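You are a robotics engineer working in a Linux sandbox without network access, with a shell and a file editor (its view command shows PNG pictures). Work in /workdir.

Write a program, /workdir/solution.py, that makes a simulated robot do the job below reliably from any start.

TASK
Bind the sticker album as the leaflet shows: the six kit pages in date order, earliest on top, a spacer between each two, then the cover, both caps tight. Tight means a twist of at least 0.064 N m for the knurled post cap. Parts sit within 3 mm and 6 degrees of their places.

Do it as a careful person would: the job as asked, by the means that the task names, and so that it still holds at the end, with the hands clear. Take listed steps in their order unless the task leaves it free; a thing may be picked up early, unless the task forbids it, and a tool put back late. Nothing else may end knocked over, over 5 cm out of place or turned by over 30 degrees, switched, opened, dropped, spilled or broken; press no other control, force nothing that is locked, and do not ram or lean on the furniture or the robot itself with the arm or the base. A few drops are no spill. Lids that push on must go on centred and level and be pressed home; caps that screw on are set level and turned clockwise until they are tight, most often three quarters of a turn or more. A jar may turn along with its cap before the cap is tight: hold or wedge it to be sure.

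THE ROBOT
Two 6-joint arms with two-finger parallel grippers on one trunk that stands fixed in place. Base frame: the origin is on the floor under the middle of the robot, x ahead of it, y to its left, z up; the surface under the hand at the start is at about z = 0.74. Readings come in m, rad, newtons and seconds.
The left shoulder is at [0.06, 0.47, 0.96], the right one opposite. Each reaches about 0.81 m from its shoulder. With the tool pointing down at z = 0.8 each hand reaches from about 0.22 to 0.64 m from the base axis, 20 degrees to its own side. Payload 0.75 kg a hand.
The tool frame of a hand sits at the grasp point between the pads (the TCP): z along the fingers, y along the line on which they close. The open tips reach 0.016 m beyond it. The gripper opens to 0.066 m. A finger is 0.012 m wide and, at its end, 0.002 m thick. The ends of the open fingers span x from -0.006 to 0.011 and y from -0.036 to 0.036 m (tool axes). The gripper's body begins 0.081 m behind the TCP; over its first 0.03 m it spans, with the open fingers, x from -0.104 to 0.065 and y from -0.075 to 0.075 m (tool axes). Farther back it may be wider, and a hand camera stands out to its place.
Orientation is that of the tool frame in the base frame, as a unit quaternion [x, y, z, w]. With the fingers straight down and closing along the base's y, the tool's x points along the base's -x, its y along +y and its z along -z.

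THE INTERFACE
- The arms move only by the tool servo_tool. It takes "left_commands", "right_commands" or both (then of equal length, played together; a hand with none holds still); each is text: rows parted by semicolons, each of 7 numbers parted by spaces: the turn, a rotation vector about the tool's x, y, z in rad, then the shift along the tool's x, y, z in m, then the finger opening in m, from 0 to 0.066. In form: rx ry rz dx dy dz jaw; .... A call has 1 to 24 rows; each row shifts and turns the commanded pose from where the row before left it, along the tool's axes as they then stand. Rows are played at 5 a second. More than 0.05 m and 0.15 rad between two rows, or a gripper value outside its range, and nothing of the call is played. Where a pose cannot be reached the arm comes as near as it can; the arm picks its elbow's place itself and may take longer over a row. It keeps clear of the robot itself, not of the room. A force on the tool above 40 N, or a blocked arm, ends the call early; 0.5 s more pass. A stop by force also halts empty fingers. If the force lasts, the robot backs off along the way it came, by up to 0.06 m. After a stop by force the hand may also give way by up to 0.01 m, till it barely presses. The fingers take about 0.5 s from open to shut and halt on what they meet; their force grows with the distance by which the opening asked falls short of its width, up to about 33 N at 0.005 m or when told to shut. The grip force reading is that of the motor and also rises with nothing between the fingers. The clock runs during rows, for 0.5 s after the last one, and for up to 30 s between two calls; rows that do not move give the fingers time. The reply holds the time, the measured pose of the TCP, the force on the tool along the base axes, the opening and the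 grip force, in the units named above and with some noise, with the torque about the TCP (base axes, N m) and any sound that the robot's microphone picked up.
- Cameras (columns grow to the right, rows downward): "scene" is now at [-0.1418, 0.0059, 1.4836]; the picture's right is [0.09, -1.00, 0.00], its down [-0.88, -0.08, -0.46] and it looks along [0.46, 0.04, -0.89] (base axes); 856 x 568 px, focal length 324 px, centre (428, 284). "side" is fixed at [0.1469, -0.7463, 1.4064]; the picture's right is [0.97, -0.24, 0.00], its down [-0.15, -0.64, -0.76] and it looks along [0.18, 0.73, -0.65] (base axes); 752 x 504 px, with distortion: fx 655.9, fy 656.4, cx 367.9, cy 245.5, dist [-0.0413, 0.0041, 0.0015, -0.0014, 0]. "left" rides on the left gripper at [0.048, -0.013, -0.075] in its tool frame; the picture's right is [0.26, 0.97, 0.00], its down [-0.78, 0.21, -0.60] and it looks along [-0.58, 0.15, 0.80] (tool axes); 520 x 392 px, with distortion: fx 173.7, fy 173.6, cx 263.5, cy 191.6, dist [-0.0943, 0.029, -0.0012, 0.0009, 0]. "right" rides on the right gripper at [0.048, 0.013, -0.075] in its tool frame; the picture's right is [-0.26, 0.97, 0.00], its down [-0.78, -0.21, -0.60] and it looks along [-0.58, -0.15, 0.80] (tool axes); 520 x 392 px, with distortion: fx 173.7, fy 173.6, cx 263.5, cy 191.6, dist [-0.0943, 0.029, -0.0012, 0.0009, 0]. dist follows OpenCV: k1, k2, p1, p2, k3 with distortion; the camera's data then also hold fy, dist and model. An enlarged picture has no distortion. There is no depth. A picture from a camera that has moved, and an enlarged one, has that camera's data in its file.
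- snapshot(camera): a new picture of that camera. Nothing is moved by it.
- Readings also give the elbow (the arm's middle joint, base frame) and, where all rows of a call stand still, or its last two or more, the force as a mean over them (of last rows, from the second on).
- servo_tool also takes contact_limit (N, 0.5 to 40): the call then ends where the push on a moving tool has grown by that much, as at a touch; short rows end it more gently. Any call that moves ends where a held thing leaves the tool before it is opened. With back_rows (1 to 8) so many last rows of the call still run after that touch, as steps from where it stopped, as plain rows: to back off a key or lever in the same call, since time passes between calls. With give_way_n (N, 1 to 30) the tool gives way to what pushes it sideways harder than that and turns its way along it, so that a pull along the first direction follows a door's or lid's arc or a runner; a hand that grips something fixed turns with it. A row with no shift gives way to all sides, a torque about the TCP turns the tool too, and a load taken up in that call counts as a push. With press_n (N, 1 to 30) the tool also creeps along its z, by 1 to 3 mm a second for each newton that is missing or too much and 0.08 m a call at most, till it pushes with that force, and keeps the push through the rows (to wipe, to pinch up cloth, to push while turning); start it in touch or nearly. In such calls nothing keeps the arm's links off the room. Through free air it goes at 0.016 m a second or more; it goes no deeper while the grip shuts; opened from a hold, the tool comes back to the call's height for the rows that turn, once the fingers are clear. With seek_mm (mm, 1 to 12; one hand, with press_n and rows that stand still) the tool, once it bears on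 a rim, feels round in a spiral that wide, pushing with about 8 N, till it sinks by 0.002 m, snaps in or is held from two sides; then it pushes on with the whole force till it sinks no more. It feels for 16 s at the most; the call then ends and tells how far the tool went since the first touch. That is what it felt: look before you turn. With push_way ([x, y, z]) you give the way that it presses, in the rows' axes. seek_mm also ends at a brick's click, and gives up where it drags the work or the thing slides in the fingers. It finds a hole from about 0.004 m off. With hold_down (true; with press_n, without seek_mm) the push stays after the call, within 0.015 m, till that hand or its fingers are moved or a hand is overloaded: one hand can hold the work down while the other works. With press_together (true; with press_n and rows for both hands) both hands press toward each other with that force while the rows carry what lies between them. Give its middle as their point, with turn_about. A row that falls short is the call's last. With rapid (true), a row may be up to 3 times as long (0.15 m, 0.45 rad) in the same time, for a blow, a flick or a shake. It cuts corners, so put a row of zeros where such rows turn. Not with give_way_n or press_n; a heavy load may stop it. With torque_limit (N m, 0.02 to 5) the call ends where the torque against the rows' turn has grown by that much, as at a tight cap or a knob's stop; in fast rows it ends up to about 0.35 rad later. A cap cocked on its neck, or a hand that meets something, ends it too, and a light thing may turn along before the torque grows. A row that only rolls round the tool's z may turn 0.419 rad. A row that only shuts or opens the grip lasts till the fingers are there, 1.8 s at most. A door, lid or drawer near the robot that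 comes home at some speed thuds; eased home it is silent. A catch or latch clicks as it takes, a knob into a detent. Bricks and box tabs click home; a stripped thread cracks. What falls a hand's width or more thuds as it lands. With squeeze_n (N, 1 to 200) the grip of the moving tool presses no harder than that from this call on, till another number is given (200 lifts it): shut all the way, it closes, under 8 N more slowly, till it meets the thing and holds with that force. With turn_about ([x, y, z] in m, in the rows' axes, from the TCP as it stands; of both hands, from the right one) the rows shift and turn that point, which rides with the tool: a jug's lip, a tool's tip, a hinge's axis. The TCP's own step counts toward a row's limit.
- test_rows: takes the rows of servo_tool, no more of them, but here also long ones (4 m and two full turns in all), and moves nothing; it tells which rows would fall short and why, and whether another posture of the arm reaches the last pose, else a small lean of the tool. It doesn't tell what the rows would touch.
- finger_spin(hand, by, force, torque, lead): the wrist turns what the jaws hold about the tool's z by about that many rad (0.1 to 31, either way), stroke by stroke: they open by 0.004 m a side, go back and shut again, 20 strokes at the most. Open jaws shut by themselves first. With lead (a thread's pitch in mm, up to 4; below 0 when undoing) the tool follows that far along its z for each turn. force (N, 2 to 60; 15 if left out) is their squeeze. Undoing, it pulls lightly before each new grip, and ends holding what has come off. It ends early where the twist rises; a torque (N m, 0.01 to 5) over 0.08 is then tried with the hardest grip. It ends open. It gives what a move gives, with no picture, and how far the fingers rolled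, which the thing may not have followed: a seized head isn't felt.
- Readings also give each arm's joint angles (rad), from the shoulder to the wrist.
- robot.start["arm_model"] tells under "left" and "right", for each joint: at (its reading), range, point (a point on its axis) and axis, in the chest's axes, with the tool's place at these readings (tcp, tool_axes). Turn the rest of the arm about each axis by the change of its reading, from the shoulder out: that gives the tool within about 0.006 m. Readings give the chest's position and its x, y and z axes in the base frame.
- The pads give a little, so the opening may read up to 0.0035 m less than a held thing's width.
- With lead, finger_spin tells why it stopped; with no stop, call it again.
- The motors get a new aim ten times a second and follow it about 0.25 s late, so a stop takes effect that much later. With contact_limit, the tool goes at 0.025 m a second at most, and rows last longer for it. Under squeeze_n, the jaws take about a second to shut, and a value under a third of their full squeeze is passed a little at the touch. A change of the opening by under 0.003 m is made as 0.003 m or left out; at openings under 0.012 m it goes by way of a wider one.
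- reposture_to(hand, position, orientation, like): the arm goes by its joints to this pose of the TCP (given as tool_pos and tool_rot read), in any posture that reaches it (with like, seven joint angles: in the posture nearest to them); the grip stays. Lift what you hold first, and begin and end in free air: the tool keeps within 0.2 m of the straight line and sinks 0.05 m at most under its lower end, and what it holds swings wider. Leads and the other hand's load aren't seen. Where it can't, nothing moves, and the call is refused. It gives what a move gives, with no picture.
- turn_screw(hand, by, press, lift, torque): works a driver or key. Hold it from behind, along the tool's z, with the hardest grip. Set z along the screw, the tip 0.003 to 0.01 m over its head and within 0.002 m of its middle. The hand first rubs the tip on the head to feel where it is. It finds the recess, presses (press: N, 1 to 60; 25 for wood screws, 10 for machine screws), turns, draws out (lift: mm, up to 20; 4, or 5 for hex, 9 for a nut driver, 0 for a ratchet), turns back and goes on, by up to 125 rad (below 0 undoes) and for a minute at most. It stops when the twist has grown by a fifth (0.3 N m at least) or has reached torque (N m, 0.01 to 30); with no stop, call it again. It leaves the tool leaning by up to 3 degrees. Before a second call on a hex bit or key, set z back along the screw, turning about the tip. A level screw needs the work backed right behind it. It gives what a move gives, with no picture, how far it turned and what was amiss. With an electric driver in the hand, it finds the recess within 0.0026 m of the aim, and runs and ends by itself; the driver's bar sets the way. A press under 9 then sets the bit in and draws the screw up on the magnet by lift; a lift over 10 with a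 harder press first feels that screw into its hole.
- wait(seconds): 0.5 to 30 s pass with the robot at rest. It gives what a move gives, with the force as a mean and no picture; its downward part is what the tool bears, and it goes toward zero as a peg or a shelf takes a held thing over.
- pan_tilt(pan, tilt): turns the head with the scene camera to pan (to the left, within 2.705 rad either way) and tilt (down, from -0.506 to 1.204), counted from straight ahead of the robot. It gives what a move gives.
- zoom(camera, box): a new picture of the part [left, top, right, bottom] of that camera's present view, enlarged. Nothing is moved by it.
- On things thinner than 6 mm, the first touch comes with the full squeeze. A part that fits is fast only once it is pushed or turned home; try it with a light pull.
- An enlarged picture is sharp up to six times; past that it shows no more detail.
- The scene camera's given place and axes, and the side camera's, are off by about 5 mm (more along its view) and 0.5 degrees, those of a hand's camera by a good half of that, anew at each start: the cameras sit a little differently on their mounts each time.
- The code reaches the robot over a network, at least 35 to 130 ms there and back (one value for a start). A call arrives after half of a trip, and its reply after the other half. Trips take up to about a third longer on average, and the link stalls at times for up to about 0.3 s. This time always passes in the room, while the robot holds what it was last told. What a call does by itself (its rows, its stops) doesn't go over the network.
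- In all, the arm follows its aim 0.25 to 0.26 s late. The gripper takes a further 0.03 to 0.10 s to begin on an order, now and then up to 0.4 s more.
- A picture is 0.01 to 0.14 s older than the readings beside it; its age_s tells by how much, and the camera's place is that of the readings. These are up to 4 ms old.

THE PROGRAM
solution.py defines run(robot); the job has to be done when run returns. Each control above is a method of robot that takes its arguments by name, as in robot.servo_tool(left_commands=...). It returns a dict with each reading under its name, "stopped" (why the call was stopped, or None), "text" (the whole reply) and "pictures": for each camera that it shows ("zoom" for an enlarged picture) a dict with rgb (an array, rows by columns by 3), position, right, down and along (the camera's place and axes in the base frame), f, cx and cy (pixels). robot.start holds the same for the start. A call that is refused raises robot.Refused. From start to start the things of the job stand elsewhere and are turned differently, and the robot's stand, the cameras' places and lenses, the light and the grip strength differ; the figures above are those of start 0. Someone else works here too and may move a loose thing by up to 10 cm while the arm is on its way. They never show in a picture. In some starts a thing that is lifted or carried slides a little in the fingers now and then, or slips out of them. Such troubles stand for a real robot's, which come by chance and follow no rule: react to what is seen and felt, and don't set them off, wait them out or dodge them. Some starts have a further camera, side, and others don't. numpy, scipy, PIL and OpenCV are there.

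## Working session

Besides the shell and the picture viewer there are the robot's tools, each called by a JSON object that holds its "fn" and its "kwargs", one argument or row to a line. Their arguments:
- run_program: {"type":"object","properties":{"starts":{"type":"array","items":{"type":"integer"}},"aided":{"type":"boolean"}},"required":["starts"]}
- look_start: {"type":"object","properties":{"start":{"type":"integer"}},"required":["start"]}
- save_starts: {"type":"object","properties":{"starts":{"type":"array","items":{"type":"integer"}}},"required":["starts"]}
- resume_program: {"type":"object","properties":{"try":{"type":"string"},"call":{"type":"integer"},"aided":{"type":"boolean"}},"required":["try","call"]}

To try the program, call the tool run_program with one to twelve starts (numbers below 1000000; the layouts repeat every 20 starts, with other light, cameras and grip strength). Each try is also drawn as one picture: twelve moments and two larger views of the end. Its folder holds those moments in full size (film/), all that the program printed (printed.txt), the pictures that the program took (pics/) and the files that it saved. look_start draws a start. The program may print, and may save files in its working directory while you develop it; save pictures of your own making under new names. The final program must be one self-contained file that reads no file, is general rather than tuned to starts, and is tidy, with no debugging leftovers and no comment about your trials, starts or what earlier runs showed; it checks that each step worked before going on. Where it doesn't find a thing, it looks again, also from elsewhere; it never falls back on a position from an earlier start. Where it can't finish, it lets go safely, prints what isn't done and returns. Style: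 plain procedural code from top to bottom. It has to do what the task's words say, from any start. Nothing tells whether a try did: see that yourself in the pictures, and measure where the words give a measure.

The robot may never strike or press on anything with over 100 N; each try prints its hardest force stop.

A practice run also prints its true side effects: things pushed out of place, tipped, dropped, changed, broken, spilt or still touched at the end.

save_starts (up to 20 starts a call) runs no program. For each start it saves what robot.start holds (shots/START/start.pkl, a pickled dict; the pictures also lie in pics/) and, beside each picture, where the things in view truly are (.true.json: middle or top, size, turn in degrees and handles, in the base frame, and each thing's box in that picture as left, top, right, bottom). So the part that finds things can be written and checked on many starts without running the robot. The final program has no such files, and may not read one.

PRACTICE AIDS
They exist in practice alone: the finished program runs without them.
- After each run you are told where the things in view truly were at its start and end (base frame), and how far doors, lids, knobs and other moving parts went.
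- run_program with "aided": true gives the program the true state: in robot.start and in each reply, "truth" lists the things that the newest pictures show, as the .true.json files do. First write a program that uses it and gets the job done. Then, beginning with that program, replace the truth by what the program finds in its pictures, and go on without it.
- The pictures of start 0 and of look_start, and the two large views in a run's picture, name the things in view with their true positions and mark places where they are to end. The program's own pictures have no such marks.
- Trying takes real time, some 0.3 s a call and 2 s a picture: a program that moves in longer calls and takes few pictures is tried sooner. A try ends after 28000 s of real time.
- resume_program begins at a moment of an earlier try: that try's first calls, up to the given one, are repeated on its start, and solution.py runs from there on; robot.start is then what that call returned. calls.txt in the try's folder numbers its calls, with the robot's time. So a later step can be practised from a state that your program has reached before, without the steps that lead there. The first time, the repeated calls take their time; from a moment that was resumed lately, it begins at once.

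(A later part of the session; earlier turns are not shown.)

```bash
cd /workdir; ls runs | tail -8; for r in runs/036_start38 runs/036_start35; do echo == $r; sed -n '/STROKES/,$p' $r/debug.txt | grep -v "look " | cut -c1-220 | head -70; done
```

```text
032_start5
033_start3
034_start34
034_start38
035_start35
035_start38
036_start35
036_start38
== runs/036_start38
  88 [84 s, real 148] STROKES left pitch 48 from -15 to -60 worst 2.3
 100   open [ 0.7  2.  -0.8  0.4 -0.2  0.4] [-6.  3.  1.] 0.07  a 540,36,769 y-90 t0 o 490,80,748 y-90 t0
 102   open [-0.4  1.6  1.5 -0.3  0.  -0. ] [-4.  5.  2.] -0.03  a 540,36,769 y-90 t0 o 490,80,748 y-90 t0
 103   shut [-0.7  1.3  1.7 -0.   0.   0.2] [-5.  5.  1.] -0.08  a 540,36,769 y-90 t1 o 490,80,748 y-90 t0
 104   leg 5 stray [-1.7  3. ] trim [ 0.8 -1.4] [-1.7  3.   0.5  1.   0.4  0.1] [ 10. -10.   2.] 0.02  a 539,38,770 y-90 t2 o 489,81,748 y-90 t0
 105   leg 3 stray [-1.5  1.8] trim [ 0.5 -0.6] [-1.6  1.7 -0.9  1.   0.4 -0.7] [-1. -1.  7.] 0.08  a 539,37,769 y-90 t1 o 489,81,748 y-90 t0
 106   eased [-1.4  1.  -1.8  0.5  0.1 -0.5] [-2. -0. 10.] -0.04  a 539,37,769 y-90 t0 o 489,81,748 y-90 t0
 106 stroke 3.88 turns left [0.] [ 0. -0.]
 107   open [ 0.1  1.5 -0.9 -0.1 -0.1  0.3] [-5.  5.  0.] -0.04  a 539,37,769 y-90 t0 o 489,81,748 y-90 t0
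 109   shut [ 0.6  0.4 -0.9  0.  -0.1  0.3] [-4.  5.  1.] -0.05  a 539,37,769 y-90 t0 o 489,81,748 y-90 t0
 110   leg 5 stray [-1.2  1.7] trim [ 1.1 -1.9] [-1.   1.5  0.5  0.9  0.5 -0. ] [ 13. -12.   3.] 0.01  a 538,38,769 y-90 t1 o 489,81,748 y-90 t0
 111   leg 3 stray [-1.4  1.3] trim [ 0.8 -0.9] [-1.3  0.9 -0.3  0.6  0.3 -0.8] [-0. -2.  6.] 0.05  a 538,38,769 y-90 t0 o 489,81,748 y-90 t0
 112   eased [-0.8  0.  -0.9  0.2  0.2 -0.3] [-1.  0.  9.] -0.08  a 539,37,769 y-90 t0 o 489,81,748 y-90 t0
 112 stroke 3.75 turns left [ 0.01 -0.01] [-0.76  0.67]
 113   open [-1.2 -0.4  0.3 -0.1  0.1 -0.1] [-3.  5.  3.] -0.07  a 539,37,769 y-90 t0 o 489,81,748 y-90 t0
 114   shut [-0.9  0.1  0.3  0.1  0.1  0. ] [-5.  6.  1.] -0.08  a 539,37,769 y-90 t1 o 489,81,748 y-90 t0
 115   leg 5 stray [-1.5  1.6] trim [ 1.5 -2.3] [-1.3  1.3  0.2  0.7  0.6  0. ] [ 8. -9.  2.] -0.03  a 538,38,769 y-90 t1 o 489,81,748 y-90 t0
 116   leg 3 stray [-1.4  0.9] trim [ 1. -1.] [-1.3  0.5 -0.9  0.8  0.5 -0.7] [-3.  2.  8.] 0.09  a 538,37,769 y-90 t0 o 489,81,748 y-90 t0
 117   eased [-1.4  0.5 -0.5  0.1  0.1 -0.2] [ 8. -6.  3.] -0.07  a 538,37,769 y-90 t0 o 489,81,748 y-90 t0
 117 stroke 3.62 turns left [ 0.   -0.03  0.01] [-0.76  0.67]
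 118   open [ 0.1  0.4 -0.2 -0.1 -0.1 -0. ] [-4.  5.  1.] -0.03  a 538,37,769 y-90 t0 o 489,81,748 y-90 t0
 120   shut [ 0.5  0.3 -0.3  0.2 -0.   0.3] [-4.  5.  1.] -0.10  a 538,37,769 y-90 t0 o 489,81,748 y-90 t0
 121   leg 5 stray [-0.8  1.4] trim [ 1.6 -2.5] [-0.6  1.   0.3  0.7  0.7 -0.2] [10. -8.  1.] 0.04  a 538,38,769 y-90 t1 o 489,81,748 y-90 t0
 122   leg 3 stray [-1.3  0. ] trim [ 1. -1.] [-1.2 -0.5 -0.9  0.7  0.5 -1.1] [-3. -0.  7.] 0.06  a 538,38,769 y-90 t0 o 489,81,748 y-90 t0
 123   eased [-1.  -0.5 -0.4  0.1  0.2 -0.4] [ 9. -7.  2.] -0.07  a 538,38,769 y-90 t0 o 489,81,748 y-90 t0
 123 stroke 3.50 turns left [-0.02  0.02 -0.01] [-1.03  1.08]
 124   open [ 0.   0.3 -0.3 -0.1  0.1 -0.1] [-5.  5.  2.] 0.00  a 538,38,769 y-90 t0 o 489,81,748 y-90 t0
 125   shut [ 0.1  0.6 -0.2  0.1  0.1  0.3] [-4.  5.  1.] -0.09  a 538,38,769 y-90 t0 o 489,81,748 y-90 t0
 126   leg 5 stray [-0.8  0.8] trim [ 1.6 -2.5] [-0.5  0.4 -0.2  1.2  0.6 -0.1] [ 12. -11.   3.] -0.02  a 538,38,769 y-90 t0 o 489,81,748 y-90 t0
 127   leg 3 stray [-1.4  0.5] trim [ 1.1 -1. ] [-1.2  0.  -0.7  0.4  0.4 -0.8] [-2. -1.  8.] 0.09  a 538,38,769 y-90 t0 o 488,81,748 y-90 t0
 128   eased [-1.1  0.1 -0.4 -0.2 -0.1 -0.3] [ 8. -8.  3.] -0.05  a 538,38,769 y-90 t0 o 488,81,748 y-90 t0
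 128 stroke 3.37 turns left [ 0.01 -0.02  0.01] [-1.03  1.08]
 129   open [-1.   0.6  0.5  0.1  0.1 -0.1] [-4.  5.  2.] -0.01  a 538,38,769 y-90 t0 o 488,81,748 y-90 t0
 131   shut [ 0.3  0.4  0.9  0.3 -0.1  0. ] [-5.  6.  2.] -0.05  a 538,38,769 y-90 t0 o 488,81,748 y-90 t0
 132   leg 5 stray [-1.2  1.6] trim [ 1.9 -2.8] [-0.8  1.1  0.2  0.9  0.5 -0.3] [ 11. -10.   2.] -0.01  a 538,38,769 y-90 t1 o 488,81,748 y-90 t0
 133   leg 3 stray [-1.6  0.5] trim [ 1.2 -1.1] [-1.3 -0.2 -1.1  0.7  0.5 -1.1] [-4.  1.  7.] 0.05  a 537,38,769 y-90 t0 o 488,82,748 y-90 t0
 134   eased [-1.3 -0.2 -0.6  0.1  0.3 -0.4] [ 8. -7.  1.] -0.05  a 537,38,769 y-90 t0 o 488,82,748 y-90 t0
 134 stroke 3.25 turns left [-0.01  0.02 -0.02] [-1.49  1.58]
 135   open [ 0.6 -0.5  0.9 -0.1 -0.1 -0. ] [-5.  6.  2.] -0.04  a 537,38,769 y-90 t0 o 488,82,748 y-90 t0
 136   shut [ 1.2  0.1  0.8  0.1 -0.   0.2] [-5.  6.  2.] -0.05  a 538,38,769 y-90 t0 o 488,82,748 y-90 t0
 137   leg 5 stray [-0.8  1. ] trim [ 1.9 -2.8] [-0.4  0.5 -0.   1.   0.6  0.1] [ 12. -11.   4.] 0.04  a 537,38,769 y-90 t1 o 488,82,748 y-90 t0
 138   leg 3 stray [-1.2 -0.1] trim [ 1.2 -1.1] [-0.9 -0.8 -1.1  0.8  0.3 -1. ] [-4.  0.  8.] 0.09  a 537,38,769 y-90 t0 o 488,82,748 y-90 t0
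 139   eased [-0.8  0.2 -0.  -0.1  0.2 -0. ] [10. -8. -0.] -0.07  a 537,38,769 y-90 t1 o 488,82,748 y-90 t0
 139 stroke 3.12 turns left [ 0.01 -0.03  0.01] [-1.49  1.58]
 140   open [ 0.9  0.1 -0.6  0.3  0.1  0.2] [-4.  4.  2.] -0.05  a 538,38,769 y-90 t0 o 488,82,748 y-90 t0
 142   shut [ 2.2  0.1 -0.2  0.1 -0.3  0.5] [ 2. -2.  2.] 0.08  a 538,38,769 y-90 t0 o 488,82,748 y-90 t0
 143   leg 5 stray [-0.9  0.9] trim [ 1.9 -2.8] [-0.4  0.4 -0.5  1.2  0.7 -0.1] [ 8. -9.  3.] 0.03  a 538,38,769 y-90 t0 o 488,82,748 y-90 t0
 144   leg 3 stray [-1.4  0.5] trim [ 1.3 -1.1] [-0.9 -0.2 -0.8  0.8  0.3 -0.9] [-4.  1.  8.] 0.06  a 537,38,769 y-90 t0 o 488,82,748 y-90 t0
 145   eased [-0.9  0.6  0.3 -0.   0.3 -0.1] [11. -9. -1.] -0.09  a 537,39,769 y-90 t1 o 488,82,748 y-90 t0
 145 stroke 3.00 turns left [-0.02  0.02 -0.01] [-1.88  1.78]
 146   open [ 0.1  0.   0.9 -0.2 -0.1 -0.3] [-4.  6.  2.] -0.04  a 537,38,769 y-90 t0 o 488,82,748 y-90 t0
 147   shut [ 0.9 -0.   0.8  0.2 -0.2  0.3] [-4.  4.  2.] -0.08  a 537,38,769 y-90 t0 o 488,82,748 y-90 t0
 148   leg 5 stray [-1.   1.4] trim [ 2.  -3.1] [-0.5  0.9 -0.2  1.1  0.9 -0.1] [ 11. -11.   3.] 0.00  a 537,39,769 y-90 t1 o 488,82,748 y-90 t0
 149   leg 3 stray [-1.3  0.6] trim [ 1.3 -1.1] [-0.9 -0.1 -0.8  0.9  0.5 -1. ] [-3.  1.  8.] 0.04  a 537,39,769 y-90 t0 o 487,82,748 y-90 t0
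 150   eased [-1.   0.1 -0.2  0.3  0.3 -0.2] [ 9. -8.  0.] -0.10  a 537,39,769 y-90 t0 o 487,82,748 y-90 t0
 150 stroke 2.87 turns left [ 0.03  0.   -0.02] [-1.88  1.78]
 151   open [-0.3  0.9 -0.5  0.1  0.2  0. ] [-5.  5.  2.] -0.03  a 537,39,769 y-90 t0 o 487,82,748 y-90 t0
 153   shut [ 0.5  0.1  0.4  0.3 -0.1  0.2] [-5.  6.  2.] -0.04  a 537,38,769 y-90 t0 o 487,82,748 y-90 t0
 154   leg 5 stray [-1.   0.7] trim [ 2.  -3.1] [-0.5  0.1 -0.4  1.3  0.6  0.2] [ 12. -10.   2.] 0.01  a 537,39,769 y-90 t0 o 487,82,748 y-90 t0
 155   leg 3 stray [-1.8  0.5] trim [ 1.7 -1.2] [-1.4 -0.4 -1.1  0.9  0.3 -1. ] [-4.  1.  8.] 0.07  a 537,39,769 y-90 t0 o 487,82,748 y-90 t0
 156   eased [-1.2 -0.4 -0.6  0.4  0.2 -0.7] [ 4. -5.  1.] 0.00  a 537,39,769 y-90 t0 o 487,82,748 y-90 t0
 156 stroke 2.75 turns left [ 0.   -0.02  0.01] [-2.    2.25]
 157   open [-0.6  0.1  0.2  0.1  0.1 -0.3] [-4.  6.  2.] -0.03  a 537,39,769 y-90 t0 o 487,82,748 y-90 t0
END sim 177 real 323
== runs/036_start35
  64 [64 s, real 108] STROKES right pitch 40 from 75 to -5 worst 0.7
  76   open [-0.3 -1.1 -0.8  0.2 -0.1 -0.1] [-6. -5.  1.] 0.02  a 540,-113,769 y-90 t0 o 490,-70,748 y-90 t0
  78   open [-0.8 -0.1 -0.5  0.   0.3 -0.1] [-6. -3.  0.] -0.07  a 540,-113,769 y-90 t0 o 490,-70,748 y-90 t0
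  79   shut [ 0.9 -0.8  0.3  0.2  0.1 -0.1] [-6. -4.  1.] -0.06  a 540,-114,769 y-90 t0 o 490,-70,748 y-90 t0
  80   leg 7 stray [-0.7 -2.6] trim [0.3 1. ] [-0.9 -2.6  0.  -0.1  0.8 -0.5] [13.  9.  3.] -0.02  a 539,-115,769 y-90 t1 o 489,-70,748 y-90 t0
  81   leg 5 stray [-1.7 -1.4] trim [0.5 0.4] [-1.9 -1.3 -0.7  0.2  0.4 -0.7] [3. 1. 5.] 0.09  a 538,-115,769 y-90 t0 o 489,-70,748 y-90 t0
  82   eased [-1.6 -1.  -0.9 -0.2  0.3 -0.7] [-5. -5.  4.] -0.09  a 539,-115,769 y-90 t0 o 489,-70,748 y-90 t0
  82 stroke 3.78 turns left [0.] [-0.    0.01]
  83   open [-0.7 -0.3 -0.2 -0.1 -0.1 -0.3] [-5. -3.  1.] -0.05  a 539,-115,769 y-90 t0 o 489,-70,748 y-90 t0
  85   shut [ 0.5  0.3 -0.1  0.1 -0.2 -0.1] [-7. -3.  1.] -0.06  a 538,-115,769 y-90 t0 o 489,-70,748 y-90 t0
  86   leg 7 stray [-0.8 -2.4] trim [0.6 1.8] [-0.8 -2.1 -0.  -0.4  1.  -0.5] [11.  8.  2.] 0.01  a 538,-115,769 y-90 t0 o 489,-70,748 y-90 t0
  87   leg 5 stray [-1.3 -1.3] trim [0.7 0.6] [-1.4 -1.1 -0.4  0.1  0.7 -1. ] [-1. -1.  6.] 0.13  a 538,-115,769 y-90 t0 o 489,-70,748 y-90 t0
  88   eased [-1.1 -0.6 -0.4 -0.2  0.2 -0.5] [2. 3. 7.] -0.11  a 539,-115,769 y-90 t0 o 489,-70,748 y-90 t0
  88 stroke 3.56 turns left [-0.02  0.02] [-0.84 -0.87]
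  89   open [ 0.4 -0.2 -0.2 -0.2 -0.  -0.1] [-6. -3.  1.] -0.01  a 539,-115,769 y-90 t0 o 489,-70,748 y-90 t0
  90   shut [ 0.6  0.5 -0.1  0.1  0.1  0.4] [-4. -2.  0.] 0.05  a 539,-115,769 y-90 t0 o 489,-70,748 y-90 t0
  91   leg 7 stray [-0.6 -1.9] trim [0.7 2.3] [-0.6 -1.7  0.2 -0.4  0.9 -0.5] [12.  8.  2.] 0.00  a 538,-115,769 y-90 t0 o 489,-70,748 y-90 t0
  92   leg 5 stray [-1.3 -1.4] trim [1.  0.9] [-1.4 -1.2 -0.2  0.   0.6 -1.2] [ 1. -0.  6.] 0.09  a 538,-115,769 y-90 t0 o 489,-70,748 y-90 t0
  93   eased [-1.2 -0.7 -0.1 -0.2  0.2 -0.6] [4. 5. 3.] -0.09  a 538,-115,769 y-90 t0 o 489,-70,748 y-90 t0
  93 stroke 3.33 turns left [0.   0.04 0.  ] [-0.84 -0.87]
  94   open [-0.4 -0.7 -0.5 -0.   0.1  0.3] [-5. -2.  1.] 0.00  a 538,-115,769 y-90 t0 o 489,-70,748 y-90 t0
  96   shut [ 0.4 -0.4 -0.3  0.1  0.   0.5] [-5. -3.  2.] -0.04  a 538,-115,769 y-90 t0 o 489,-70,748 y-90 t0
  97   leg 7 stray [-0.2 -1.7] trim [0.7 2.5] [-0.1 -1.4 -0.  -0.3  0.9 -0.3] [12. 10.  3.] -0.03  a 538,-115,769 y-90 t0 o 489,-71,748 y-90 t0
  98   leg 5 stray [-1.4 -1.6] trim [1.4 1.4] [-1.3 -1.3 -0.5  0.3  0.4 -1. ] [ 2. -0.  5.] 0.07  a 538,-115,769 y-90 t0 o 488,-71,748 y-90 t0
  99   eased [-0.5 -0.8  0.1 -0.1  0.1 -0.8] [-2. -0.  8.] -0.11  a 538,-115,769 y-90 t0 o 488,-71,748 y-90 t0
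  99 stroke 3.11 turns left [ 0.04  0.   -0.02] [-1.07 -1.03]
 100   open [-0.1  0.2  0.2  0.2  0.1 -0.1] [-6. -2.  1.] 0.00  a 538,-115,769 y-90 t0 o 488,-71,748 y-90 t0
 101   shut [0.  0.2 0.3 0.1 0.1 0.1] [-2. -0.  2.] -0.01  a 538,-115,769 y-90 t0 o 488,-71,748 y-90 t0
 102   leg 7 stray [-1.  -2.2] trim [1.1 3.3] [-0.9 -2.  -0.1 -0.4  0.9 -0.6] [12.  7.  3.] 0.01  a 538,-115,769 y-90 t0 o 488,-71,748 y-90 t0
 103   leg 5 stray [-1.3 -1.3] trim [1.6 1.6] [-1.2 -1.  -0.3  0.3  0.5 -1. ] [-3. -3.  8.] 0.07  a 538,-115,769 y-90 t0 o 488,-71,748 y-90 t0
 104   eased [-0.8 -0.6 -0.3 -0.2  0.1 -0.8] [2. 2. 9.] -0.08  a 538,-115,769 y-90 t0 o 488,-71,748 y-90 t0
 104 stroke 2.89 turns left [ 0.   -0.02 -0.02] [-1.07 -1.03]
 105   open [-0.   0.1 -0.8 -0.1  0.  -0.1] [-6. -2.  1.] -0.05  a 538,-115,769 y-90 t0 o 488,-71,748 y-90 t0
 107   shut [ 0.6  1.  -0.4 -0.   0.1  0.2] [-2. -0.  1.] 0.00  a 538,-115,769 y-90 t0 o 488,-71,748 y-90 t0
 108   leg 7 stray [-0.5 -1.9] trim [1.2 3.7] [-0.2 -1.4 -0.2 -0.5  1.1 -0.4] [11.  7.  3.] -0.03  a 538,-115,769 y-90 t0 o 488,-71,748 y-90 t0
 109   leg 5 stray [-1.4 -1.4] trim [2. 2.] [-1.2 -1.  -0.1  0.1  0.5 -1.1] [-2. -2.  7.] 0.06  a 537,-115,769 y-90 t0 o 488,-71,748 y-90 t0
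 110   eased [-1.1 -0.6 -0.1 -0.2  0.1 -0.6] [3. 4. 5.] -0.10  a 538,-115,769 y-90 t0 o 488,-71,748 y-90 t0
 110 stroke 2.67 turns left [-0.01 -0.01 -0.02] [-1.5  -1.65]
 111   open [-0.4 -0.2 -0.1  0.1  0.   0. ] [-6. -3.  1.] -0.05  a 538,-115,769 y-90 t0 o 488,-71,748 y-90 t0
 112   shut [-0.1 -0.2  0.2 -0.   0.2  0.2] [-4. -1.  2.] 0.01  a 537,-115,769 y-90 t0 o 488,-71,748 y-90 t0
 113   leg 7 stray [-0.3 -1.9] trim [1.2 4.2] [-0.1 -1.5 -0.2 -0.7  1.  -0.6] [10.  4.  4.] -0.04  a 537,-115,769 y-90 t0 o 488,-71,748 y-90 t0
 114   leg 5 stray [-1.  -1.3] trim [2.1 2.1] [-0.8 -0.8 -0.4  0.1  0.6 -0.9] [-4. -4.  8.] 0.09  a 538,-115,769 y-90 t0 o 488,-71,748 y-90 t0
 115   eased [-0.8 -0.5 -0.3 -0.1  0.2 -0.5] [6. 5. 3.] -0.13  a 537,-115,769 y-90 t0 o 488,-71,748 y-90 t0
 115 stroke 2.44 turns left [-0.02 -0.03  0.  ] [-1.5  -1.66]
 116   open [ 0.5  0.   0.1  0.1 -0.   0.3] [-4. -2.  1.] -0.06  a 537,-115,769 y-90 t0 o 488,-71,748 y-90 t0
 118   shut [ 0.5 -0.2  0.5  0.1  0.1  0.8] [-6. -3.  2.] -0.08  a 538,-115,769 y-90 t0 o 488,-71,748 y-90 t0
 119   leg 7 stray [-0.4 -1.8] trim [1.3 4.5] [-0.1 -1.5 -0.3 -0.7  0.9 -0.7] [13.  7.  2.] -0.07  a 537,-115,769 y-90 t0 o 488,-71,748 y-90 t0
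 120   leg 5 stray [-0.8 -1.7] trim [2.2 2.4] [-0.5 -1.4 -0.4  0.   0.7 -1. ] [-2. -2.  7.] 0.07  a 537,-115,769 y-90 t0 o 488,-71,748 y-90 t0
 121   eased [-0.5 -0.9 -0.3 -0.2  0.1 -0.5] [4. 4. 3.] -0.09  a 537,-115,769 y-90 t0 o 488,-71,748 y-90 t0
 121 stroke 2.22 turns left [-0.02  0.01 -0.01] [-1.78 -1.39]
 122   open [ 0.2 -0.5 -0.5 -0.3 -0.  -0.4] [-6. -2.  1.] -0.03  a 537,-115,769 y-90 t0 o 488,-71,748 y-90 t0
 123   shut [-0.   0.4  0.6  0.  -0.2  0.3] [-5. -2.  1.] -0.07  a 537,-115,769 y-90 t0 o 488,-71,748 y-90 t0
 124   leg 7 stray [-0.6 -1.9] trim [1.5 5. ] [-0.3 -1.5 -1.  -0.5  1.3 -0.7] [9. 5. 3.] 0.04  a 537,-115,769 y-90 t0 o 488,-71,748 y-90 t0
 125   leg 5 stray [-1.  -1.5] trim [2.4 2.7] [-0.8 -1.2 -1.   0.1  0.7 -1.3] [-1. -2.  7.] 0.08  a 537,-115,769 y-90 t0 o 488,-71,748 y-90 t0
 126   eased [-0.5 -0.4 -0.9 -0.   0.3 -0.8] [3. 3. 5.] -0.09  a 538,-115,769 y-90 t0 o 488,-71,748 y-90 t0
 126 stroke 2.00 turns left [ 0.01 -0.01  0.  ] [-1.78 -1.38]
 127   open [-0.2  0.1 -0.4 -0.1  0.   0. ] [-6. -3.  1.] -0.03  a 538,-115,769 y-90 t0 o 488,-71,748 y-90 t0
 129   shut [-0.1 -0.1  0.2  0.3  0.2  0.2] [-5. -2.  1.] -0.04  a 537,-115,769 y-90 t0 o 488,-71,748 y-90 t0
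 130   leg 7 stray [ 0.  -1.7] trim [1.5 5. ] [ 0.3 -1.4 -0.5 -0.6  1.3 -0.9] [10.  6.  4.] 0.00  a 537,-115,769 y-90 t0 o 488,-71,748 y-90 t0
 131   leg 5 stray [-0.7 -1.3] trim [2.4 2.7] [-0.5 -1.  -0.6 -0.   0.6 -1.2] [-4. -5.  8.] 0.06  a 537,-115,769 y-90 t0 o 488,-71,748 y-90 t0
 132   eased [-0.4 -0.4 -0.4 -0.2  0.3 -0.7] [3. 3. 2.] -0.09  a 538,-115,769 y-90 t0 o 488,-71,748 y-90 t0
 132 stroke 1.78 turns left [-0.01  0.   -0.02] [-1.69 -1.46]
 133   open [-1.  -0.  -0.3  0.1 -0.1  0. ] [-6. -2.  1.] -0.07  a 538,-115,769 y-90 t0 o 488,-71,748 y-90 t0
END sim 174 real 306
```

```bash
cd /workdir; cat dev/h_caps.py
```

```text
# ---------------------------------------------------------------- the caps

CAP_OPENING = 0.030
CAP_SEAT, THREAD_LEAD, THREAD_TURNS = 32 * MM, 0.8 * MM, 4
SHORT_STROKE = 30 * DEG
PRESS = 4.5                      # N, down on a cap while it is turned
TIGHT = 0.064                    # N m
PLAY = 1.4 * MM                  # how far a cap goes along with the hand before the board slides or the album tips
FREE_LAG = np.outer([1, 0], [0, 0.012, 0, 0, 0, 0])      # a rising shoulder trails by this more unless the hand bears on something


def plan_strokes(job, cap):
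    """Choose how a hand swings round a cap's axis: the arm, its grip, the heading at which a stroke ends, its greatest angle."""
    yaws = np.arange(95, -96, -5) * DEG
    options = []
    for arm in job["arms"]:
        for pitch in np.arange(0, 49, 4) * DEG:
            poses = np.array([flat(*cap[:3, 3], yaw) @ cap_grip(pitch) for yaw in yaws])
            cost = strain(job, arm, poses, True)
            for first in range(len(yaws)):
                for last in range(first + 6, min(first + 31, len(yaws))):
                    worst = cost[first:last + 1].max()
                    options.append((30 / (last - first) + worst / 3 + pitch, arm, pitch, first, last, worst))
    cost, arm, pitch, first, last, worst = min(options, key=lambda option: option[0])
    if cost == np.inf:
        raise Unfinished("no hand can turn the cap")
    print("STROKES", arm["name"], "pitch %.0f from %.0f to %.0f worst %.1f" % (pitch / DEG, yaws[first] / DEG, yaws[last] / DEG, worst))  #dbg
    return {"arm": arm, "cap": cap, "grip": cap_grip(pitch), "end": yaws[last], "longest": yaws[first] - yaws[last],
            "left": 2 * np.pi * THREAD_TURNS, "twists": [], "trims": np.zeros((2, 2))}


def cap_height(job, arm, cap):
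    """How high the underside of the cap on a post stands above the board, seen with the hand's camera, or None."""
    for _ in range(2):
        look(job, arm)
        camera = camera_of(arm)
        T = flat(*cap[:3, 3], np.arctan2(*(cap[:3, 3] - camera[:3, 3])[1::-1]))
        U, share = fit_near(close_views(job, arm, "cap", T), camera, "cap", T, (0.001, 0.0012, 0.004, DEG, DEG, 0.1 * DEG))
        print("  cap %.2f" % share, (gap(U, at_height(T, MAT_Z)) / UNITS).round(2))  #dbg
        if share > 0.5 and np.linalg.norm(gap(U, T)[:2]) < 0.004:
            return U[2, 3] - MAT_Z
    return None


def cap_on_post(job, arm, seat):
    """Whether a cap stands on the post, seen from where the hand is or else from right over it."""
    cap = raised(seat, THREAD_TURNS * THREAD_LEAD)
    if cap_height(job, arm, cap):
        return True
    work = plan_strokes(job, cap)
    go_over(job, work["arm"], axis_at(work, work["longest"] / 2) @ work["grip"], CAP_OPENING)
    return cap_height(job, work["arm"], cap) is not None


def axis_at(work, angle):
    """The cap's frame as the hand has to meet it, so far before the end of a stroke."""
    return flat(*work["cap"][:3, 3], work["end"] + angle)


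def arc(work, grip, first, last):
    """Joint angles that swing the hand round the cap's axis from one angle to another."""
    path = [work["arm"]["q"]]
    for angle in np.linspace(first, last, int(abs(last - first) / (7.5 * DEG)) + 2):
        path.append(joints_at(work["arm"], axis_at(work, angle) @ grip, path[-1]))
    return path[1:]


def place_as_read(arm, tips):
    """Where the readings put the tool at a pose over the board; this follows the board if it slides."""
    return forward(arm, joints_at(arm, tips, arm["q"]))[0][:2, 3]


def swing_open(job, work, first, last):
    """Open the hand, swing it round the cap, and learn the joints' lag from where it ends."""
    arm, lag = work["arm"], work["arm"]["lag"]
    arm["jaw"], arm["lag"] = CAP_OPENING, lag + FREE_LAG
    path = arc(work, work["grip"], first, last)
    try:
        if not follow(job, arm, path[1:], grip_first=True):
            lag = lag + 0.3 * np.clip(arm["q"] - path[-1], -0.02, 0.02) * (1 + np.outer([-1, 1], arm["way"])) / 2
    finally:
        arm["lag"] = lag
    report("open", arm, axis_at(work, last) @ work["grip"], job)  #dbg


def stroke(job, work, angle, slid):
    """Grip the cap and turn it clockwise. Gives the twist that is felt at the end, with the wrist's friction in it.

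    The hand presses toward the album's middle all the while, which keeps the album down between its stops. It strays
    differently before and after the shoulder turns back, so each of these legs learns its own trim against dragging the board.
    """
    arm = work["arm"]
    arm["jaw"] = 0.0
    send(job, arm, [arm["aim"]], squeeze_n=200)
    if abs(arm["width"] - 2 * CAP_RADIUS + 0.001) > 0.003:
        raise Setback("the fingers missed the cap")
    report("shut", arm, axis_at(work, angle) @ work["grip"], job)  #dbg
    held = inv(axis_at(work, angle)) @ tips_of(arm)
    held[1, 3] = 0
    path = arc(work, held, angle, 0)
    toward = apply(job["back"], (-0.018, 0.005, 0)) - work["cap"][:3, 3] - (0, 0, CAP_HEIGHT / 2)
    push = PRESS * toward / -toward[2]
    top = int(np.argmin([q[1] for q in path]))
    for leg, trim in zip((path[:top + 1], path[top + 1:]) if top else ([], path), work["trims"]):
        if leg:
            follow(job, arm, leg, push, trim)
            stray = ((arm["read"] - forward(arm, leg[-1])[0]) @ arm["tips"])[:2, 3] + np.clip(0.3 * slid, -0.7 * PLAY, 0.7 * PLAY)
            trim[:] = np.clip(trim - 0.8 * stray * (1 - PLAY / max(np.linalg.norm(stray), PLAY)), -0.005, 0.005)
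            report("leg %d stray %s trim %s" % (len(leg), (stray / MM).round(1), (trim / MM).round(1)), arm, forward(arm, leg[-1])[0] @ inv(arm["read"]) @ tips_of(arm), job)  #dbg
    twist = arm["torque"][2]
    follow(job, arm, path[-1:], 0.4 * push, 0.4 * work["trims"][int(top < len(path) - 1)])
    report("eased", arm, axis_at(work, 0) @ held, job)  #dbg
    for each in job["arms"]:
        each["doubt"][[12, 13, 17], [12, 13, 17]] += np.array([0.4 * MM, 0.4 * MM, 0.1 * DEG]) ** 2
    return twist


def turn_tight(job, work, seat):
    """Go down round the cap and turn it, stroke by stroke, until it is tight.

    Even the hardest grip slips on the cap long before its thread strips, so it is turned till the twist has grown
    and stays; near the thread's end the strokes are short, since the fingers creep off a cap on which they slip.
    """
    arm, longest, twists = work["arm"], work["longest"], work["twists"]
    start = axis_at(work, longest) @ work["grip"]
    go_over(job, arm, start, CAP_OPENING)
    for clearance in (0.012, 0.0):
        sure_look(job, arm)
        settle(job, arm, raised(start, clearance))
    look(job, arm)
    swing_open(job, work, longest, 0)
    look(job, arm)
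    grown, origin = np.zeros(3), place_as_read(arm, start)
    while work["left"] > -2 * SHORT_STROKE or grown.mean() < TIGHT:
        if work["left"] < -2 * np.pi:
            raise Unfinished("a cap does not get tight")
        angle = np.clip(work["left"] - 0.5 * SHORT_STROKE, SHORT_STROKE, longest)
        swing_open(job, work, 0, angle)
        if len(twists) % 2:
            look(job, arm)
        twists.append(stroke(job, work, angle, place_as_read(arm, start) - origin))
        grown = np.array(twists[-3:]) - np.median(twists[:9])
        work["left"] -= angle
        work["cap"] = raised(seat, THREAD_LEAD * max(work["left"] / (2 * np.pi), 0))
        print("stroke %.2f turns left" % (work["left"] / 2 / np.pi), grown, (place_as_read(arm, start) - origin) / MM)  #dbg
    print("A cap is tight: the twist has grown by %.3f N m." % grown.mean())
    swing_open(job, work, 0, SHORT_STROKE)


def screw_down(job, seat):
    """Tighten the cap that sits on a post. Gives the height at which it is then seen, or None."""
    work = plan_strokes(job, raised(seat, THREAD_TURNS * THREAD_LEAD))
    for _ in range(4):
        try:
            turn_tight(job, work, seat)
            height = cap_height(job, work["arm"], seat)
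            rise(job, work["arm"])
            return height
        except (Setback, job["robot"].Refused) as trouble:
            print("Trying again:", trouble)
            clear_hands(job)
    raise Unfinished("a cap could not be turned")
```

```bash
cd /workdir; head -c 1500 runs/036_start38/calls.txt; echo; ls runs/036_start38 runs/036_start38/pics | head -30; cat runs/036_start38/pics/$(ls runs/036_start38/pics | grep json | sed -n 8p); echo; cat dev/logwrap.py; cat dev/replay.py; nproc
```

```text
1 2.0 s servo_tool
2 2.8 s reposture_to
3 3.8 s wait
4 3.9 s snapshot
5 5.0 s servo_tool
6 5.1 s zoom
7 8.3 s servo_tool
8 9.2 s reposture_to
9 10.3 s wait
10 10.3 s snapshot
11 11.3 s servo_tool
12 11.3 s zoom
13 12.6 s pan_tilt
14 12.6 s snapshot
15 12.7 s zoom
16 12.8 s zoom
17 20.8 s servo_tool
18 25.0 s servo_tool
19 25.0 s snapshot
20 28.3 s servo_tool
21 29.1 s reposture_to
22 30.1 s wait
23 30.2 s snapshot
24 30.3 s zoom
25 32.2 s servo_tool
26 33.0 s reposture_to
27 34.1 s wait
28 34.1 s snapshot
29 34.2 s zoom
30 36.2 s servo_tool
31 37.3 s servo_tool
32 38.5 s servo_tool
33 38.5 s snapshot
34 38.6 s zoom
35 42.0 s servo_tool
36 42.1 s snapshot
37 42.2 s zoom
38 44.1 s servo_tool
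39 44.9 s reposture_to
40 46.0 s wait
41 46.0 s snapshot
42 46.1 s zoom
43 48.1 s servo_tool
44 48.9 s reposture_to
45 50.0 s wait
46 51.3 s servo_tool
47 52.1 s reposture_to
48 53.3 s wait
49 53.4 s snapshot
50 53.5 s zoom
51 55.6 s servo_tool
52 56.5 s reposture_to
53 57.5 s wait
54 57.6 s snapshot
55 57.6 s zoom
56 59.8 s servo_tool
57 60.6 s reposture_to
58 61.7 s wait
59 61.7 s snapshot
60 61.8 s zoom
61 63.9 s servo_tool
62 64.8 s reposture_to
63 65.8 s wait
64 65.9 s snapshot
65 66.0 s zoom
66 68.1 s servo_tool
67 69.0 s reposture_to
68 70.0 s wait
69 70.0 s snapshot
70 70.2 s zoom
71 72.2 s servo_tool
72 73.1 s reposture_to
73 74.1 s wait
74 74.2 s snapshot
75 74.3 s zoom
76 76.2 s servo_tool
77 77.0 s reposture_to
78 78.0 s wait
79 78.1 s snapshot
80 78.2 s zoom
81 79.8 s reposture
runs/036_start38:
calls.txt
debug.txt
film
film.png
log.pkl
pics
printed.txt
solution.py

runs/036_start38/pics:
000_left.json
000_left.png
000_right.json
000_right.png
000_scene.json
000_scene.png
000_side.json
000_side.png
004_left.json
004_left.png
007_zoom.json
007_zoom.png
012_right.json
012_right.png
014_zoom.json
014_zoom.png
016_scene.json
016_scene.png
017_zoom.json
{"position": [0.2217, -0.489, 1.0606], "right": [0.2529, 0.9673, 0.0203], "down": [0.764, -0.2125, 0.6092], "along": [0.5937, -0.1385, -0.7927], "f": 660.8, "cx": 276.3, "cy": 304.1, "age_s": 0.016}


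class _Log:
    def __init__(s, robot):
        s.r = robot; s.start = robot.start; s.Refused = robot.Refused; s.log = []; s.n = 0; s.t = 0
    def __getattr__(s, name):
        f = getattr(s.r, name)
        def g(**kw):
            s.n += 1
            r = f(**kw)
            s.t = r.get('time', s.t)
            s.truth = r.get('truth')
            import time
            s.log.append((s.n, name, kw, {'real': time.time(), **{k: v for k, v in r.items() if k != 'pictures'}}))
            return r
        return g
    def save(s):
        import pickle
        pickle.dump(({k: v for k, v in s.start.items() if k != 'pictures'}, s.log), open('log.pkl', 'wb'))


_run, _print = run, print


def run(robot):
    global print
    import traceback, time
    t0 = time.time()
    w = _Log(robot)
    out = open('debug.txt', 'w')
    def print(*a, **k):
        if a and not str(a[0]).startswith('    '):
            out.write('%4d ' % w.n if not str(a[0]).startswith(('PLAN', 'STROKES')) else '%4d [%.0f s, real %.0f] ' % (w.n, w.t, time.time() - t0))
        _print(*a, **k, file=out, flush=True)
        if a and str(a[0]).startswith(('Not', 'Done', 'left', 'right', '!')) and not any(isinstance(x, str) and x == 'tips' for x in a):
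            _print(w.n, *a, **k)
    try:
        _run(w)
    except Exception:
        _print(traceback.format_exc()[-700:])
    finally:
        out.write('END sim %.0f real %.0f' % (w.t, time.time() - t0))
        out.close()
        w.save()
"""replay.py RUN pics(comma) [source]: feed a logged run to the code; draw the last fit on the given pictures."""
import sys,pickle,glob,os,io,contextlib; sys.path.insert(0,'/workdir/dev'); os.chdir('/workdir')
import util, numpy as np, cv2
class End(BaseException): pass
class Fake:
    class Refused(Exception): pass
    def __init__(s,run,last=10**9):
        s.start,L=pickle.load(open(f'runs/{run}/log.pkl','rb')); s.L=[e for e in L if e[1]!='note']; s.i=0; s.last=last
        fs=util.piclist(run); s.files={}
        if os.path.exists(f'runs/{run}/pics/000_left.png'): s.start['pictures']={n:util.load(f'runs/{run}/pics/000_{n}.png') for n in ('left','right','scene')}
        else: fs=fs[len(fs)-sum(e[1] in('snapshot','zoom') for e in s.L):]
        for e in s.L:
            if e[1] in('snapshot','zoom') and fs: s.files[e[0]]=fs.pop(0)
        s.num=0
    def note(s,*a): pass
    def __getattr__(s,name):
        def g(**kw):
            j=s.i
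            while j<len(s.L) and s.L[j][1]!=name: j+=1
            if j>=len(s.L): raise End()
            if j!=s.i: print('!! skipped',j-s.i,'calls to reach',name)
            e=s.L[j]; s.i=j+1; r=dict(e[3]); r['pictures']={}
            if e[0] in s.files:
                f=s.files[e[0]]; s.num=int(os.path.basename(f).split('_')[0])
                if s.num>s.last: raise End()
                p=util.load(f); p['num']=s.num; r['pictures']={'zoom' if name=='zoom' else kw['camera']:p}
            return r
        return g
def load_code(src):
    text=open(src).read().split('\n\nclass _Log:')[0]; G={}; exec(compile(text,src,'exec'),G); return G
def replay(run,want,src='solution.py',hook=None,size=760,last=None):
    G=load_code(src); draws={}
    view_of,fit_edges=G['view_of'],G['fit_edges']
    def vo(p): v=view_of(p); v['num']=p.get('num',0); return v
    def fe(views,edges,T,*a,**k):
        out=fit_edges(views,edges,T,*a,**k)
        for v in views:
            if v.get('num') in want:
                k=size/v['rgb'].shape[1]
                if v['num'] not in draws: draws[v['num']]=cv2.resize(v['rgb'].astype(np.uint8),None,fx=k,fy=k,interpolation=cv2.INTER_CUBIC); cv2.putText(draws[v['num']],str(v['num']),(5,20),0,.7,(255,255,0),2)
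                im=draws[v['num']]
                for e,s,f in zip(edges,out[2],out[3]):
                    if s:
                        a,b=((G['project'](v,G['apply'](out[0],[e[:3]-e[3:6],e[:3]+e[3:6]]))+.5)*k*16-8).round().astype(int)
                        if abs(np.r_[a,b]).max()<40000: cv2.line(im,tuple(a),tuple(b),(0,255,0) if f else (255,0,0),1,cv2.LINE_AA,4)
        return out
    G['view_of'],G['fit_edges']=vo,fe
    if hook: hook(G)
    try: G['run'](Fake(run,last or (max(want) if want else 10**9)))
    except End: pass
    return draws
if __name__=='__main__':
    want=[int(x) for x in sys.argv[2].split(',')] if len(sys.argv)>2 and sys.argv[2]!='-' else []
    d=replay(sys.argv[1],want,*sys.argv[3:4])
    if d: util.sheet([d[k] for k in want if k in d],2,'tmp/a.png')
2
```

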